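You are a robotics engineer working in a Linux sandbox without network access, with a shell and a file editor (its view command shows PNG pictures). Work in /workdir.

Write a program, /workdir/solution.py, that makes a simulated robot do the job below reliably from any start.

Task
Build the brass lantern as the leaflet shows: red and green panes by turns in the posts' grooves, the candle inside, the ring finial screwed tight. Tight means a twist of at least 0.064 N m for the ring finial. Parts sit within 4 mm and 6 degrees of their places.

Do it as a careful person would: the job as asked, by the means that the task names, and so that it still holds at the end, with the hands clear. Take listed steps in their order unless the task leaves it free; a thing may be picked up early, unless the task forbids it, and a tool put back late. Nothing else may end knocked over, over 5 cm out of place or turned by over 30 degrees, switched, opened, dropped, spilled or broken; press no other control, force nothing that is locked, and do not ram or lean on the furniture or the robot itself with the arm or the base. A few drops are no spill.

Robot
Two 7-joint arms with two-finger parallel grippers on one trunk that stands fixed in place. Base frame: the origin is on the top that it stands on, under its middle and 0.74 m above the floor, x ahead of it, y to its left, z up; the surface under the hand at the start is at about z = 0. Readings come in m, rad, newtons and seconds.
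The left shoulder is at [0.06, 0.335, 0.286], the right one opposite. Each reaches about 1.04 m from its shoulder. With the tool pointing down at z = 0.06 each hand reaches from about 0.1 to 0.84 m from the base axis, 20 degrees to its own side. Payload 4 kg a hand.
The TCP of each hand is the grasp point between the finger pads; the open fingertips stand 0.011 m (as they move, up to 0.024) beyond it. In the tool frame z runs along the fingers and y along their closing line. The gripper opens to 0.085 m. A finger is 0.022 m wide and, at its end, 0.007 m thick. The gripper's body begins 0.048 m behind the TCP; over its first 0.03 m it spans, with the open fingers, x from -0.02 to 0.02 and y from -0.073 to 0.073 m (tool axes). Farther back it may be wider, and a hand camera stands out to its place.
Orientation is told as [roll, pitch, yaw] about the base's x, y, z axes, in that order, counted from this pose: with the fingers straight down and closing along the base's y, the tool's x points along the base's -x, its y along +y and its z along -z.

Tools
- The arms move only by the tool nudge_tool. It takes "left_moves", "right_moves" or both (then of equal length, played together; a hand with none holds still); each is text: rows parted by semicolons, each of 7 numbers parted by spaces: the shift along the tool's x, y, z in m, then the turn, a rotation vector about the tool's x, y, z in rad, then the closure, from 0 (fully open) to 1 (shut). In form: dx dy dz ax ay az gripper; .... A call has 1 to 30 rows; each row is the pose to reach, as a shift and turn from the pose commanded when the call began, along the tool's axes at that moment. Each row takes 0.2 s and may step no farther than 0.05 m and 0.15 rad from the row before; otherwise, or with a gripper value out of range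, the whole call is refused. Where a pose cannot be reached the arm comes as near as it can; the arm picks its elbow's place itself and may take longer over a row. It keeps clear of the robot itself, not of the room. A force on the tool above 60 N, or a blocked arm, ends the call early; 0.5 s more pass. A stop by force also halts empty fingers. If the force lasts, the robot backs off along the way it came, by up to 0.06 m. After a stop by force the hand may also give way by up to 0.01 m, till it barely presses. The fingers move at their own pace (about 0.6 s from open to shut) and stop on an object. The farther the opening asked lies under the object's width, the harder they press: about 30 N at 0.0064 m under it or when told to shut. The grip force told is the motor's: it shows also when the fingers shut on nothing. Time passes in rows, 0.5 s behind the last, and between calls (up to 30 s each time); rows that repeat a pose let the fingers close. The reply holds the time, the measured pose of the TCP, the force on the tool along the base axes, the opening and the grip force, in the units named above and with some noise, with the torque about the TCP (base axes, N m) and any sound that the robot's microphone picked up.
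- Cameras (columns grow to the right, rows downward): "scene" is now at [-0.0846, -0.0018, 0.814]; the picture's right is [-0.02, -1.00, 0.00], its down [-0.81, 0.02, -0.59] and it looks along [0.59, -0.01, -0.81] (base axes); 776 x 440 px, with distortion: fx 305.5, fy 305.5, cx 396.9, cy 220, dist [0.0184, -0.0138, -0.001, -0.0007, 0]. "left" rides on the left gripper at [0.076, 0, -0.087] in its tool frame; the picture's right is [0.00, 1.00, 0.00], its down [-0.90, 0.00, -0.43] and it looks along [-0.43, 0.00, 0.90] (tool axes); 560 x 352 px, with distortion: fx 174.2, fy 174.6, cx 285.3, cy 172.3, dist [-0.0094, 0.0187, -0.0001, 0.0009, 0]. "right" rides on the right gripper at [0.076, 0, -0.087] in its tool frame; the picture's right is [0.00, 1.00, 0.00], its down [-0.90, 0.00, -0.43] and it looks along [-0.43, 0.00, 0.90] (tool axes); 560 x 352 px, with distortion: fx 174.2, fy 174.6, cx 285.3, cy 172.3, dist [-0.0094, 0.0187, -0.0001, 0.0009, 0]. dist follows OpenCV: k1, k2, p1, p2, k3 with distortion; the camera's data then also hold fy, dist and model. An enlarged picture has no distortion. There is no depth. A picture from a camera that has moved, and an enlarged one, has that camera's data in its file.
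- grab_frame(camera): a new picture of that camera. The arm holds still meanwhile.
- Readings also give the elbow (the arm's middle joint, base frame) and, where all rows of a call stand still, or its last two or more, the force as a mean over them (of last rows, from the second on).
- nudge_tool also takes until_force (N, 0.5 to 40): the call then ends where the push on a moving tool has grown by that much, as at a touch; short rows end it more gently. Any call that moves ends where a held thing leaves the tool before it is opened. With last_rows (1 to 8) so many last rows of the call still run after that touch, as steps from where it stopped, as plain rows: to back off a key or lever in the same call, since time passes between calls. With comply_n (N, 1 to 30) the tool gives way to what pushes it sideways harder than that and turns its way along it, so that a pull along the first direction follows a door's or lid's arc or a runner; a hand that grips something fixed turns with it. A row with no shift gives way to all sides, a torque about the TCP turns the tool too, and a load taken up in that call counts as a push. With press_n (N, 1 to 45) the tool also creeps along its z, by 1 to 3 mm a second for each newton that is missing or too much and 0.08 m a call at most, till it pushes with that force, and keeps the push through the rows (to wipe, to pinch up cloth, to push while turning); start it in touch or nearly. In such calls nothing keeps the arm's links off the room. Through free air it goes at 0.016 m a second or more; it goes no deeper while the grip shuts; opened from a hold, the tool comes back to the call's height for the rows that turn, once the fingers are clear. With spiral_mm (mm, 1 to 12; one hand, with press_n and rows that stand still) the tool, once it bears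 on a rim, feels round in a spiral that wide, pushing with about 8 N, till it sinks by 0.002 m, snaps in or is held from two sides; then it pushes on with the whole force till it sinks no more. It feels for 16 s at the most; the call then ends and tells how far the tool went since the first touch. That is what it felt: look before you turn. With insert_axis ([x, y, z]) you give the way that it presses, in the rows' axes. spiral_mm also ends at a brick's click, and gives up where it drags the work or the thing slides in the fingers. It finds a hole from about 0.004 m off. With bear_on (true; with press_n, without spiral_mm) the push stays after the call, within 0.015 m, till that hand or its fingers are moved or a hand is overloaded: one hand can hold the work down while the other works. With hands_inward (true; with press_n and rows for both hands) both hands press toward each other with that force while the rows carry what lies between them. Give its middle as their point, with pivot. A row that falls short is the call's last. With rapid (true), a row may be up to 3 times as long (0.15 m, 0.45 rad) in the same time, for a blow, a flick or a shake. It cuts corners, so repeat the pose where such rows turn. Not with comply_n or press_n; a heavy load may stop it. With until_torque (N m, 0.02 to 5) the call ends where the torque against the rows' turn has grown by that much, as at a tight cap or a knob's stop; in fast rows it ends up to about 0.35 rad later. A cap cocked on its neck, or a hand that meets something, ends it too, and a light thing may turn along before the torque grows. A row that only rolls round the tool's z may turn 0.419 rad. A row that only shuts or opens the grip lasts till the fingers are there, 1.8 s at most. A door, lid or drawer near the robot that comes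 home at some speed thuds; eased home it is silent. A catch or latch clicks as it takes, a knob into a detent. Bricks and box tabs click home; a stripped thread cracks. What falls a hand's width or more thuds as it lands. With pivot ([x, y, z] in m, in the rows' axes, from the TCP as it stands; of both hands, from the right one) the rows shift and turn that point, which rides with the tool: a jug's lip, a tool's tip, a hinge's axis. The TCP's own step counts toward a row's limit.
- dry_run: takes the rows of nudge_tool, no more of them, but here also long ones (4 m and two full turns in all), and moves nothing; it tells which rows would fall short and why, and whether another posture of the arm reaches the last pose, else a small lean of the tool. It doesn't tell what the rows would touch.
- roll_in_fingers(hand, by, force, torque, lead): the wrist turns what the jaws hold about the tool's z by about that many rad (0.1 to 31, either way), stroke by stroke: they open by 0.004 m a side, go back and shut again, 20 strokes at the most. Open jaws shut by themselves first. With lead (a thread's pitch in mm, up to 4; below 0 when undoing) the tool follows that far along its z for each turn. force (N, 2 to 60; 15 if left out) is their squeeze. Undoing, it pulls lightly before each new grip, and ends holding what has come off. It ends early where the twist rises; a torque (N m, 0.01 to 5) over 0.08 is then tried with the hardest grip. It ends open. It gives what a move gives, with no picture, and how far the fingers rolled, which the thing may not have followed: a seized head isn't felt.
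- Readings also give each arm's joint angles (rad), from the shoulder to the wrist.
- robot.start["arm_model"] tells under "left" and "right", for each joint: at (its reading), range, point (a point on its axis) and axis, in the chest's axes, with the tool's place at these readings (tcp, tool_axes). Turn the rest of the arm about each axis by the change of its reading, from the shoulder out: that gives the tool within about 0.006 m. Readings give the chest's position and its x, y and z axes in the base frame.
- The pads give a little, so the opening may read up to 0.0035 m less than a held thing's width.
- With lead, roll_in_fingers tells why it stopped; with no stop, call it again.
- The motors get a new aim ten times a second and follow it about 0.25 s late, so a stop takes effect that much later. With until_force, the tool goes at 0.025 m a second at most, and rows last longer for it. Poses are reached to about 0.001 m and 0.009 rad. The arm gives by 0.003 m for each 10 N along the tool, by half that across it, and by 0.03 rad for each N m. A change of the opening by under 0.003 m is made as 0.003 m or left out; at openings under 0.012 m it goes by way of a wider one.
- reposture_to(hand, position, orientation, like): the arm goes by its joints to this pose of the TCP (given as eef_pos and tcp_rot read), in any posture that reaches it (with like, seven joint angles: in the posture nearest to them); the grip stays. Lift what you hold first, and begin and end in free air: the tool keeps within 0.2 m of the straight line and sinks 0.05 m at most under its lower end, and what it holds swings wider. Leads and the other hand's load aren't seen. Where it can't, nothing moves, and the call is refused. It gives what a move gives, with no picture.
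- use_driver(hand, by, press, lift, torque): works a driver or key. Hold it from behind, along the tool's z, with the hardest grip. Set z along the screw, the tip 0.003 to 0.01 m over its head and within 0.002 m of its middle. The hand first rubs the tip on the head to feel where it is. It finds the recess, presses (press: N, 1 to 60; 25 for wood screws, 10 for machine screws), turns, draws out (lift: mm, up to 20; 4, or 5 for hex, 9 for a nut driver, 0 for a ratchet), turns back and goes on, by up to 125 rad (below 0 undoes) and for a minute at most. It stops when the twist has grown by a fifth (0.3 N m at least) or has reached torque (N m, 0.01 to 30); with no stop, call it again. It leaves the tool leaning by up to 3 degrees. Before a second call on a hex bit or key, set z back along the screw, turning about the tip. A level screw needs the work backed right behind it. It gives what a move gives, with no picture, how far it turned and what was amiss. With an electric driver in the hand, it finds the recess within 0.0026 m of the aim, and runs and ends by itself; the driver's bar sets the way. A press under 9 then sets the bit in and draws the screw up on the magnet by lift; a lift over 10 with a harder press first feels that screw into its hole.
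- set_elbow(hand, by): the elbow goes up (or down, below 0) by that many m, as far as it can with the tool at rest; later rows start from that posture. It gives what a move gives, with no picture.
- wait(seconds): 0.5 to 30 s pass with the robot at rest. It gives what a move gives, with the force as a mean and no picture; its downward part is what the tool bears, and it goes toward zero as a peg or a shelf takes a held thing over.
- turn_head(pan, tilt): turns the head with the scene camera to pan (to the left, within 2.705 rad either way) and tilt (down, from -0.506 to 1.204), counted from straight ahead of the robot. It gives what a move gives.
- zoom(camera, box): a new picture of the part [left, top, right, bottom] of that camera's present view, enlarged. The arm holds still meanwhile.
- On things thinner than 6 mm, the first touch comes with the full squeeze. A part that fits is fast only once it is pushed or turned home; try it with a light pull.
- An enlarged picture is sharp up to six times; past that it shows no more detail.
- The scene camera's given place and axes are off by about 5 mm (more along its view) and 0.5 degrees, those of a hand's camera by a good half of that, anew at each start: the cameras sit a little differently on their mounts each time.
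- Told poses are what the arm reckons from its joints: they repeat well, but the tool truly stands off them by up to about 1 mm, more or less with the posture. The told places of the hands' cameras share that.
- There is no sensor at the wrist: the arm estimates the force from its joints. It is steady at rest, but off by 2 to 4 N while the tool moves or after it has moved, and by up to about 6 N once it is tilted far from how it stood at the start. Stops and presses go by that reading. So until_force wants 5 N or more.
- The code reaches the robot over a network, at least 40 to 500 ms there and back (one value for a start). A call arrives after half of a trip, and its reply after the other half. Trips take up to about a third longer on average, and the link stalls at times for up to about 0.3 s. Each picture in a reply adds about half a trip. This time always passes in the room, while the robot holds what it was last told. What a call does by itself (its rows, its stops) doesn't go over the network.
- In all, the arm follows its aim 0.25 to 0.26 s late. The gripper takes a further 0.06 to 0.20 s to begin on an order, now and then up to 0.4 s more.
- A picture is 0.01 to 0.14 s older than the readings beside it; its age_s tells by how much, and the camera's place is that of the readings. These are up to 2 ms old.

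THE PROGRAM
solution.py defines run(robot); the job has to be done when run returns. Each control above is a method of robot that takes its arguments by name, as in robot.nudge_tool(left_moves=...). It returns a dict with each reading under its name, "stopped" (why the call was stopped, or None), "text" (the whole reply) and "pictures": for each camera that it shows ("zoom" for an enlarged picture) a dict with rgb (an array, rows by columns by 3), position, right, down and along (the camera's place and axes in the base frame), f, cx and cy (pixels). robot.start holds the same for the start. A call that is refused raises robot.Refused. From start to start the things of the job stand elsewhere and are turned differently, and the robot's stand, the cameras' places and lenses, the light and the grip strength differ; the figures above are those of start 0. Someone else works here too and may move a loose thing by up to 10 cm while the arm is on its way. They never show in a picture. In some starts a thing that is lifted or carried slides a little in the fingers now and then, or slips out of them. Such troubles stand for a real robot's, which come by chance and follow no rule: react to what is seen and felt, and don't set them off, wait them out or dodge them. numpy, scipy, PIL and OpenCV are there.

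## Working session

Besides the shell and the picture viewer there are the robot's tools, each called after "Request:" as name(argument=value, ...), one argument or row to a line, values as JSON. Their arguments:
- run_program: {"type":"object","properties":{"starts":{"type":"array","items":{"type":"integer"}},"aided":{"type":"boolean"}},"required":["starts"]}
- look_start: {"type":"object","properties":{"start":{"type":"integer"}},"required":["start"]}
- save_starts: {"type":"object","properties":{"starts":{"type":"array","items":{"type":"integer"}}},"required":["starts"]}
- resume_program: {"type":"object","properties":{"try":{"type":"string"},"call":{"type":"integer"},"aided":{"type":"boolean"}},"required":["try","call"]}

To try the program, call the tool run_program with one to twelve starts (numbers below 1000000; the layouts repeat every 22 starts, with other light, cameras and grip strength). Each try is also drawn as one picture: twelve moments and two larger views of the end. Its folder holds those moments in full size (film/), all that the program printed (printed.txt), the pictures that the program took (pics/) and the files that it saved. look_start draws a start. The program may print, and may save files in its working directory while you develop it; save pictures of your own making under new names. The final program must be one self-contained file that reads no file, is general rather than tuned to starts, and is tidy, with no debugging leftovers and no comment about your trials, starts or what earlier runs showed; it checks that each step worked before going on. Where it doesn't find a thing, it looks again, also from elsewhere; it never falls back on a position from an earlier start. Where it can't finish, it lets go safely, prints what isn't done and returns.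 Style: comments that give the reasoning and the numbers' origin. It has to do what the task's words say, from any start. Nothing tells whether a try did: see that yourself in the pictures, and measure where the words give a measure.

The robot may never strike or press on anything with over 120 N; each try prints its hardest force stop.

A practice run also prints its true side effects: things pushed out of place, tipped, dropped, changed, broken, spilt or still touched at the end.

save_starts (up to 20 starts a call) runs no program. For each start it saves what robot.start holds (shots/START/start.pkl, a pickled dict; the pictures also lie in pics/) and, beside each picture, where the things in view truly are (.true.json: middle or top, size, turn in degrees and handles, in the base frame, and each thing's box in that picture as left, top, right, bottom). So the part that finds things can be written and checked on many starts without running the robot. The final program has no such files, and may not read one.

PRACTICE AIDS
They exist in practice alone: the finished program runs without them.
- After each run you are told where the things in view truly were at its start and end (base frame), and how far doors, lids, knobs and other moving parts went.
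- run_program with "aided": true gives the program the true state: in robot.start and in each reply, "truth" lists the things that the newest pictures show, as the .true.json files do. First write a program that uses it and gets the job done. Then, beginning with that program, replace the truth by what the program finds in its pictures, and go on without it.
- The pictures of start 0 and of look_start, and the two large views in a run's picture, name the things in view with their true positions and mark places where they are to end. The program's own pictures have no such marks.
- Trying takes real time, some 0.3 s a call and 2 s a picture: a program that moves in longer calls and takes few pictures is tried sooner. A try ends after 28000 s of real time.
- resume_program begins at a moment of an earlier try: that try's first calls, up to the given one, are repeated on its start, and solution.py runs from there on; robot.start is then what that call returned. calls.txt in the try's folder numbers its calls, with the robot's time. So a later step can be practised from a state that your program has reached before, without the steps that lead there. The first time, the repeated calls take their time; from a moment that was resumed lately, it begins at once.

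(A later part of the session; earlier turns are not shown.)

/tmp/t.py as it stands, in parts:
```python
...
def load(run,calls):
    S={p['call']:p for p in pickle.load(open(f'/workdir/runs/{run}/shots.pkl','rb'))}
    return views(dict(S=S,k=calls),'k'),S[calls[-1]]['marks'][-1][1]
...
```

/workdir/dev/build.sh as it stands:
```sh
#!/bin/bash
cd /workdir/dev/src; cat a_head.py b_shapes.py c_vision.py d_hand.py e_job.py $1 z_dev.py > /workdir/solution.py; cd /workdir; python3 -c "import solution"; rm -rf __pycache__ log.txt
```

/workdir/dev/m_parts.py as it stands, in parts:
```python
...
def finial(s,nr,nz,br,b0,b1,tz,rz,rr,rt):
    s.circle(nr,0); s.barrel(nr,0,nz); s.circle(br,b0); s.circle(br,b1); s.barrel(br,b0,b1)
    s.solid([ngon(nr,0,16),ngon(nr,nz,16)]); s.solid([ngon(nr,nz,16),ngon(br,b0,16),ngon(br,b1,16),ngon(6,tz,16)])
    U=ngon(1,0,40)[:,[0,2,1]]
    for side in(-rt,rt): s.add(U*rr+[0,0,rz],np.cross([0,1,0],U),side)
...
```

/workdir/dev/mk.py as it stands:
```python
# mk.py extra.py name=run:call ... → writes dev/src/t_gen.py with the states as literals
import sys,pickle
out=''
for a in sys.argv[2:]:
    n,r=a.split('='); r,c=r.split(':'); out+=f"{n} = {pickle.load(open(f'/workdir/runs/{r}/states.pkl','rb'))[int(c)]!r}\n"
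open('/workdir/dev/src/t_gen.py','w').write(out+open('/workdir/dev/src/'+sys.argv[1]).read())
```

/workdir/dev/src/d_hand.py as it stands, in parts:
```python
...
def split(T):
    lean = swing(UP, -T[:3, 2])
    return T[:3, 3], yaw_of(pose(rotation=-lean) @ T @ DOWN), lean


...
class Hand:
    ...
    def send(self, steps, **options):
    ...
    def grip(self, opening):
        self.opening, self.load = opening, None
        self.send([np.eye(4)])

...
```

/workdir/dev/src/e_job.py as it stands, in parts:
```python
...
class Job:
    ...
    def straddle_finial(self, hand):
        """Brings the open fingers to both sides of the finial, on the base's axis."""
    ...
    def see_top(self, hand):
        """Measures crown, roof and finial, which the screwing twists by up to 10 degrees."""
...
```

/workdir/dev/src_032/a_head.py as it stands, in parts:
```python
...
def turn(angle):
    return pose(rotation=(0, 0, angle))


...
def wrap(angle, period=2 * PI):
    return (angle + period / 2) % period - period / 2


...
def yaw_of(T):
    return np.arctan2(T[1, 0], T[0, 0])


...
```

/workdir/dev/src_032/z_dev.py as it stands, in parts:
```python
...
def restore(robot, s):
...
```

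View /workdir/view/a.png

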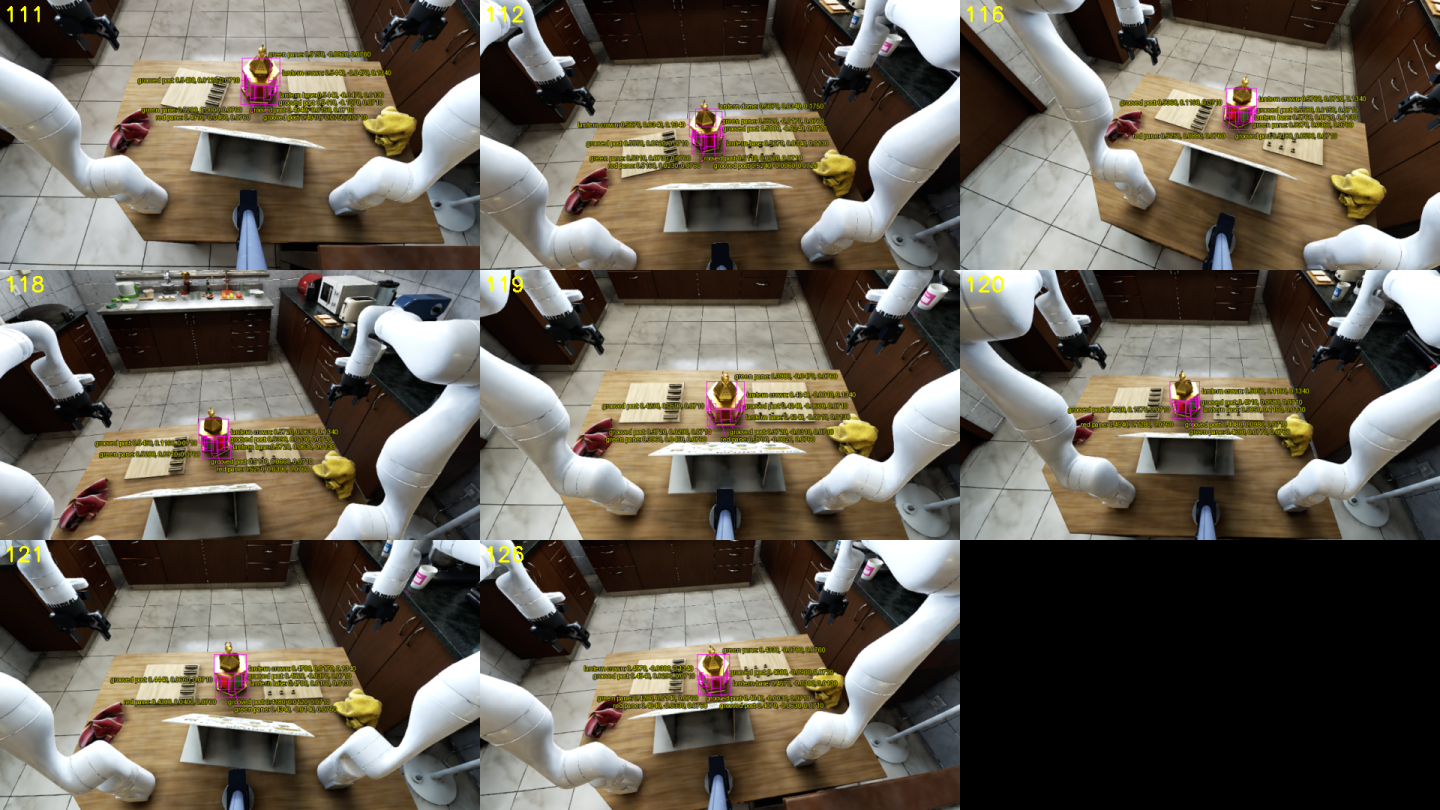

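```bash
cd /workdir; cat dev/src/t_fin.py; P='nudge\|top\|bears\|roll' W=200 dev/lg.sh 033_start121 300 318; python3 - <<'E'
import pickle
S=pickle.load(open('/workdir/runs/033_start121/states.pkl','rb')); print(sorted(S))
E
cat > dev/src/t_twist.py <<'E'


def run(robot):
    j = restore(robot, S); hand = j.busy = j.right; finial = j.pieces[-1]; finial.done = True; finial.T = finial.seat
    hand.skyline = 0.26
    j.straddle_finial(hand); hand.grip(0)
    def read(word):
        r = robot.wait(seconds=1.0); hand.read(r)
        try: c, ro, _ = j.see_top(hand); tops = "crown %.1f roof %.1f" % (np.degrees(yaw_of(c)), np.degrees(yaw_of(ro)))
        except Trouble: tops = "?"
        print(word, "hand %.1f" % np.degrees(wrap(split(hand.T)[1] - y0)), tops, "Mz", r["right_ft_torque"][2])
    y0 = split(hand.T)[1]; read("start")
    for k in range(22):
        hand.send([turn(-0.0125), turn(-0.025)]); read("undo")
E
python3 dev/mk.py t_twist.py S=033_start121:$(python3 -c "import pickle;print(max(pickle.load(open('/workdir/runs/033_start121/states.pkl','rb'))))") && dev/build.sh t_gen.py; tail -2 runs/033_start121/calls.txt
```

```text
def run(robot):
    j = Job(robot); j.begin(); h = j.right
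    if tilt_of(j.loose[CANDLE_PART][0]) > 1:
        cup = j.place(h, CUP_PART, lift(0.012)); j.place(h, CANDLE_PART, lift(0.018), [cup]); return
    T, v = j.recognise(h, ROOF_PART, j.loose.pop(ROOF_PART)[0], PI); T = j.measure(h, ROOF_PART, T, PI, [v])
    roof = Piece(ROOF, inv(j.base[h]) @ T); j.built.append(roof)
    j.place(h, FINIAL_PART, roof.T @ lift(0.074), [roof])
[300 737]    . roll_ r [0.4767 0.0159 0.2473] F [0.5, -3.1, 0.3] M [0.13, 0.06, 0.08] w 0.0416 q7 -0.4 the twist at the wrist rose to the torque asked for {'fingers rolled': 0.035, 'strokes': 2}
[300 737]    T ['fingers rolled: 0.035', 'strokes: 2', 'stopped: the twist at the wrist rose to the torque asked for']
[301 740]    . nudge r [0.477  0.0157 0.2475] F [1.2, -1.2, 1.7] M [-0.06, 0.31, 0.09] w 0.0416 q7 -0.037  
[302 741]    . nudge r [0.4777 0.0182 0.2474] F [0.1, -1.4, -0.6] M [-0.06, -0.07, 0.05] w 0.0496 q7 -0.213  
[303 742]    . nudge r [0.4773 0.0169 0.2471] F [0.7, -0.9, -0.4] M [-0.16, 0.01, 0.14] w 0.0496 q7 -0.213  
[304 743]    . nudge r [0.4774 0.0169 0.2472] F [0.7, -0.9, -0.2] M [-0.16, 0.0, 0.13] w 0.0272 q7 -0.213  
[305 746]    . nudge r [0.4773 0.017  0.2473] F [-0.1, -0.9, 0.6] M [-0.22, 0.07, 0.16] w 0.0272 q7 -0.267 stopped in row 8 (right hand): the torque grew by the amount asked; the commanded pose is  
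[305 746] bears stopped in row 8 (right hand): the torque grew by the amount asked; the commanded pose is now the measured one
[306 746] see crown 0.54 top [-1.2 -0.3  0.3] [-0.3  0.  -5.7]
[306 746] see roof 0.62 top [-1.1 -0.5  0.3] [ 0.2 -0.2 -8.7]
[306 746] see finial 0.6 top [-0.2 -0.7  0.3] [-0.1  0.3 -0. ]
[306 746] top [ -0.3  -0.1 120.1] y-5.9 t0.6 | [  0.2   0.  135.2] y-8.2 t0.3 | [ -0.5  -0.7 208.3] y-0.0 t0.4
[307 748]    . nudge r [0.4773 0.017  0.2473] F [0.2, -0.7, 0.7] M [-0.22, 0.11, 0.11] w 0.0504 q7 -0.267  
[308 748] see crown 0.56 top [0.4 0.9 0.1] [-1.2 -0.1  1.9]
[308 748] see roof 0.59 top [0.7 0.3 0.3] [-0.   0.   1.7]
[308 748] see finial 0.61 top [ 0.7  0.2 -0.1] [-0.1  0.1  0. ]
[308 748] top [  0.2   0.1 120.1] y-4.0 t1.7 | [  0.8   0.2 135.5] y-6.5 t0.3 | [  0.1  -0.6 208.2] y-0.0 t0.5
[309 749]    . nudge r [0.4772 0.0172 0.2475] F [0.7, -1.3, 1.4] M [-0.18, 0.25, -0.02] w 0.0504 q7 -0.209  
[310 750]    . nudge r [0.4777 0.0171 0.2474] F [0.4, -1.6, 1.2] M [0.03, 0.03, -0.08] w 0.0504 q7 -0.209  
[311 752]    . nudge r [0.4778 0.0169 0.2473] F [0.6, -1.4, 1.4] M [0.0, 0.04, -0.07] w 0.0275 q7 -0.209  
[312 752] see crown 0.54 top [ 0.2 -0.8 -0.2] [ 1.2  0.3 -0.2]
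[312 752] see roof 0.6 top [-0.1 -0.1 -0.1] [ 0.  0. -0.]
[312 752] see finial 0.55 top [-0.2 -0.2 -0.3] [-0.2  0.2 -0. ]
[312 752] top [  0.1  -0.1 119.9] y-4.2 t0.4 | [  0.7   0.2 135.4] y-6.5 t0.3 | [ -0.1  -0.8 207.9] y-0.0 t0.8
[313 753]    . nudge r [0.4775 0.0168 0.2473] F [0.1, -0.6, 1.3] M [-0.16, 0.1, -0.02] w 0.0275 q7 -0.075  
[314 753] see crown 0.59 top [ 0.2 -0.3 -0.1] [0.4 0.5 3.7]
[314 753] see roof 0.57 top [-0.2 -0.1 -0. ] [0.1 0.  8.2]
[314 753] see finial 0.56 top [-0.  -0.2 -0. ] [ 0.1  0.3 -0. ]
[314 753] top [  0.   -0.1 119.7] y-0.5 t0.3 | [  0.4   0.3 135.4] y1.8 t0.4 | [ -0.4  -0.9 207.9] y-0.0 t1.0
[315 755]    . nudge r [0.4774 0.0168 0.2473] F [0.1, -0.7, 0.5] M [-0.17, 0.08, 0.02] w 0.0504 q7 -0.075  
[316 755] see crown 0.57 top [ 0.1  0.2 -0.1] [-0.1 -0.  -1.4]
[316 755] see roof 0.58 top [ 0.2  0.2 -0.2] [-0.1  0.1 -1.3]
[316 755] see finial 0.61 top [0.3 0.5 0.2] [-0.1 -0.1  0. ]
[316 755] top [  0.2  -0.  119.6] y-1.9 t0.2 | [  0.5   0.4 135.2] y0.5 t0.3 | [ -0.   -0.6 208.1] y-0.0 t1.0
[317 757]    . nudge r [0.4766 0.0171 0.2873] F [0.0, -1.3, 0.3] M [0.14, 0.19, -0.08] w 0.0504 q7 -0.038  
[318 760]    . nudge r [ 0.4514 -0.4506  0.3301] F [2.5, -1.5, -0.6] M [0.07, 0.45, -0.07] w 0.0851 q7 -0.105  
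[51, 65, 79, 91, 103, 115, 127, 139, 159, 174, 188, 202, 216, 230, 244, 258, 273]
317 756.8 s nudge_tool
318 760.5 s nudge_tool
```

Request:
resume_program(
  try="033_start121",
  call=318,
)

```text
start 121: the program ran to its end; ended at 848 s after 74 calls; force stops 0; side effects: lantern finial is still touched; picture: runs/034_start121/film.png
truly, at the start (base frame, m): lantern base middle [0.478, 0.016, 0.013], turned 124.0 degrees; grooved post middle [0.4, -0.26, 0.067], turned 0.0 degrees; grooved post middle [0.4, -0.207, 0.067], turned 0.0 degrees; grooved post middle [0.4, -0.154, 0.067], turned 0.0 degrees; grooved post middle [0.456, -0.26, 0.067], turned 0.0 degrees; grooved post middle [0.456, -0.207, 0.067], turned 0.0 degrees; grooved post middle [0.456, -0.154, 0.067], turned 0.0 degrees; red pane middle [0.569, 0.209, 0.058], turned 88.0 degrees; green pane middle [0.499, 0.211, 0.058], turned 88.0 degrees; red pane middle [0.534, 0.21, 0.058], turned 88.0 degrees; green pane middle [0.429, 0.214, 0.058], turned 88.0 degrees; red pane middle [0.394, 0.215, 0.058], turned 88.0 degrees; green pane middle [0.464, 0.212, 0.058], turned 88.0 degrees; candle cup middle [0.427, -0.426, 0.014], turned -40.0 degrees; lantern candle middle [0.518, -0.265, 0.039], turned 148.0 degrees; lantern crown middle [0.529, 0.398, 0.022], turned -53.0 degrees
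truly, at the end (base frame, m): lantern base middle [0.478, 0.016, 0.013], turned 124.0 degrees; grooved post middle [0.503, 0.07, 0.072], turned 65.0 degrees; grooved post middle [0.537, 0.022, 0.072], turned 4.0 degrees; grooved post middle [0.453, -0.037, 0.072], turned -115.0 degrees; grooved post middle [0.444, 0.065, 0.072], turned 125.0 degrees; grooved post middle [0.419, 0.011, 0.072], turned -175.0 degrees; red pane middle [0.43, 0.038, 0.076], turned 65.0 degrees; green pane middle [0.473, 0.069, 0.076], turned -175.0 degrees; red pane middle [0.521, 0.047, 0.076], turned 125.0 degrees; green pane middle [0.435, -0.014, 0.076], turned 125.0 degrees; lantern crown middle [0.478, 0.017, 0.134], turned -51.0 degrees; lantern dome middle [0.478, 0.017, 0.175], turned -48.0 degrees; ring finial middle [0.478, 0.017, 0.236], turned 125.0 degrees; lantern leaflet middle [0.194, -0.013, 0.133], turned 81.0 degrees; pane board middle [0.484, 0.302, 0.011], turned 88.0 degrees; post board middle [0.479, -0.26, 0.011], turned 90.0 degrees
start hand 0.0 crown -1.6 roof 0.4 Mz 0.05
undo hand 1.3 crown -0.2 roof 1.7 Mz 0.12
undo hand 2.5 crown 1.0 roof 2.8 Mz 0.09
undo hand 4.0 crown 2.4 roof 4.3 Mz 0.05
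undo hand 5.5 crown 3.5 roof 5.5 Mz 0.12
undo hand 7.0 crown 3.8 roof 5.7 Mz -0.04
undo hand 8.2 crown 4.9 roof 6.8 Mz 0.03
undo hand 9.9 crown 5.2 roof 7.2 Mz 0.01
undo hand 11.0 crown 5.3 roof 7.4 Mz -0.09
undo hand 12.5 crown 5.4 roof 7.8 Mz -0.11
undo hand 14.1 crown 5.5 roof 8.0 Mz 0.02
undo hand 15.6 crown 5.5 roof 8.1 Mz -0.07
undo hand 17.1 crown 5.5 roof 8.2 Mz 0.06
undo hand 18.4 crown 5.5 roof 8.3 Mz -0.08
undo hand 20.0 crown 5.5 roof 8.4 Mz -0.06
undo hand 21.1 crown 5.5 roof 8.3 Mz -0.07
undo hand 22.7 crown 5.5 roof 8.1 Mz 0.01
undo hand 23.9 crown 5.4 roof 8.0 Mz -0.02
undo hand 25.5 crown 5.3 roof 7.9 Mz -0.09
undo hand 27.0 crown 5.1 roof 7.8 Mz -0.05
undo hand 28.2 crown 5.1 roof 7.7 Mz -0.09
undo hand 29.9 crown 5.0 roof 7.6 Mz 0.02
undo hand 31.1 crown 4.8 roof 7.5 Mz 0.04
```

```bash
cd /workdir; for s in 118 111 112 116 119 120 126; do echo == $s; grep "\. roll_" runs/033_start$s/log.txt | sed 's/F \[[^]]*\]//' | cut -c1-210; done; grep -h "\. roll_" runs/0[012]*/log.txt | grep -v "12.566\|0.035" | sed 's/F \[[^]]*\]//' | cut -c1-230 | head -20
```

```text
== 118
[351 703]    . roll_ r [0.5716 0.0628 0.2498]  M [0.17, 0.07, -0.05] w 0.0413 q7 -0.853  {'fingers rolled': 3.997, 'strokes': 3}
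[369 771]    . roll_ r [0.5723 0.0618 0.2457]  M [0.07, 0.0, -0.08] w 0.0413 q7 -2.766  {'fingers rolled': 12.566, 'strokes': 5}
[373 836]    . roll_ r [0.5699 0.0619 0.247 ]  M [0.09, -0.27, -0.03] w 0.0413 q7 0.171  {'fingers rolled': 12.566, 'strokes': 6}
[377 893]    . roll_ r [0.5698 0.0621 0.2453]  M [0.25, -0.15, 0.02] w 0.0413 q7 -0.134 the twist at the wrist rose to the torque asked for {'fingers rolled': 9.652, 'strokes': 6}
== 111
[295 649]    . roll_ r [ 0.544  -0.0459  0.2499]  M [0.0, 0.15, 0.04] w 0.0417 q7 -0.778  {'fingers rolled': 3.997, 'strokes': 3}
[310 718]    . roll_ r [ 0.5453 -0.0466  0.2461]  M [-0.2, 0.13, 0.0] w 0.0417 q7 -2.66  {'fingers rolled': 12.566, 'strokes': 5}
[314 783]    . roll_ r [ 0.5438 -0.0465  0.2452]  M [-0.19, 0.5, 0.03] w 0.0413 q7 0.096  {'fingers rolled': 12.566, 'strokes': 6}
[318 831]    . roll_ r [ 0.5445 -0.0464  0.2462]  M [-0.12, 0.12, 0.05] w 0.0417 q7 -1.148 the twist at the wrist rose to the torque asked for {'fingers rolled': 8.482, 'strokes': 5}
== 112
[313 660]    . roll_ r [0.5675 0.0345 0.2485]  M [-0.23, 0.18, -0.07] w 0.0415 q7 -0.712  {'fingers rolled': 3.997, 'strokes': 3}
[330 728]    . roll_ r [0.5668 0.0321 0.2456]  M [-0.18, 0.32, -0.18] w 0.0415 q7 -2.698  {'fingers rolled': 12.566, 'strokes': 5}
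[334 793]    . roll_ r [0.5668 0.0333 0.2456]  M [-0.04, 0.51, -0.15] w 0.0415 q7 0.147  {'fingers rolled': 12.566, 'strokes': 6}
[338 841]    . roll_ r [0.5681 0.0324 0.2464]  M [-0.43, 0.22, -0.14] w 0.0415 q7 -1.154 the twist at the wrist rose to the torque asked for {'fingers rolled': 8.43, 'strokes': 5}
== 116
[312 632]    . roll_ r [0.5766 0.0729 0.2488]  M [0.2, -0.19, 0.13] w 0.0417 q7 -0.766  {'fingers rolled': 3.997, 'strokes': 3}
[328 700]    . roll_ r [0.5765 0.0717 0.2442]  M [0.01, -0.21, 0.12] w 0.0411 q7 -2.766  {'fingers rolled': 12.566, 'strokes': 5}
[332 764]    . roll_ r [0.5749 0.0728 0.2459]  M [0.23, -0.16, 0.19] w 0.0417 q7 0.209  {'fingers rolled': 12.566, 'strokes': 6}
[336 812]    . roll_ r [0.575 0.072 0.245]  M [0.42, -0.07, -0.02] w 0.0417 q7 -1.211 the twist at the wrist rose to the torque asked for {'fingers rolled': 8.308, 'strokes': 5}
== 119
[328 721]    . roll_ r [ 0.4238 -0.0002  0.2506]  M [-0.19, -0.03, 0.04] w 0.0416 q7 -0.143  {'fingers rolled': 12.566, 'strokes': 6}
[335 780]    . roll_ r [0.4231 0.0007 0.2466]  M [-0.07, -0.07, 0.0] w 0.0416 q7 -2.724  {'fingers rolled': 12.566, 'strokes': 5}
[339 844]    . roll_ r [ 0.4239 -0.0021  0.244 ]  M [-0.13, -0.07, 0.02] w 0.0416 q7 0.04  {'fingers rolled': 12.566, 'strokes': 6}
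[343 860]    . roll_ r [ 0.4239 -0.0005  0.2471]  M [-0.17, 0.02, 0.07] w 0.0416 q7 -0.126 the twist at the wrist rose to the torque asked for {'fingers rolled': 0.035, 'strokes': 2}
== 120
[368 788]    . roll_ r [0.5044 0.1154 0.2471]  M [0.06, 0.08, 0.0] w 0.0411 q7 -0.26  {'fingers rolled': 12.566, 'strokes': 6}
[375 846]    . roll_ r [0.505  0.1147 0.2452]  M [0.08, 0.12, 0.0] w 0.0411 q7 -2.724  {'fingers rolled': 12.566, 'strokes': 5}
[379 911]    . roll_ r [0.5065 0.1141 0.2469]  M [0.01, 0.11, 0.02] w 0.0411 q7 0.166  {'fingers rolled': 12.566, 'strokes': 6}
[383 927]    . roll_ r [0.5055 0.1148 0.2467]  M [0.01, -0.24, 0.0] w 0.0411 q7 -0.065 the twist at the wrist rose to the torque asked for {'fingers rolled': 0.035, 'strokes': 2}
== 126
[292 660]    . roll_ r [ 0.4584 -0.0316  0.2479]  M [0.1, -0.1, -0.06] w 0.0419 q7 0.005  {'fingers rolled': 12.566, 'strokes': 6}
[299 721]    . roll_ r [ 0.4565 -0.0306  0.2461]  M [0.14, 0.11, 0.14] w 0.0419 q7 -2.571  {'fingers rolled': 12.566, 'strokes': 5}
[303 787]    . roll_ r [ 0.4574 -0.0307  0.246 ]  M [0.17, -0.08, 0.11] w 0.0419 q7 0.094  {'fingers rolled': 12.566, 'strokes': 6}
[307 804]    . roll_ r [ 0.4582 -0.0309  0.2471]  M [0.19, -0.01, 0.14] w 0.0419 q7 -0.127 the twist at the wrist rose to the torque asked for {'fingers rolled': 0.035, 'strokes': 2}
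[82 460]    . roll_ r [ 0.4444 -0.3423  0.1377]  w 0.004 q7 -0.527 the grip shut on nothing {'fingers rolled': 4.189, 'strokes': 2}
[367 1027]    . roll_ r [ 0.5248 -0.0269  0.2473]  M [-0.23, -0.02, 0.07] w 0.0418 q7 -0.14 the twist at the wrist rose to the torque asked for {'fingers rolled': 0.14, 'strokes': 2}
[396 964]    . roll_ r [0.4832 0.0136 0.2472]  M [-0.13, -0.01, -0.09] w 0.0411 q7 -0.124 the twist at the wrist rose to the torque asked for {'fingers rolled': 0.052, 'strokes': 2}
[340 852]    . roll_ r [0.558  0.0117 0.2471]  M [-0.23, 0.45, -0.15] w 0.0416 q7 -0.286 the twist at the wrist rose to the torque asked for {'fingers rolled': 0.157, 'strokes': 2}
```

```bash
cd /workdir; dev/build.sh; cp -r dev/src dev/src_033; rm -rf runs/033_*/pics
```

```text
(no output)
```

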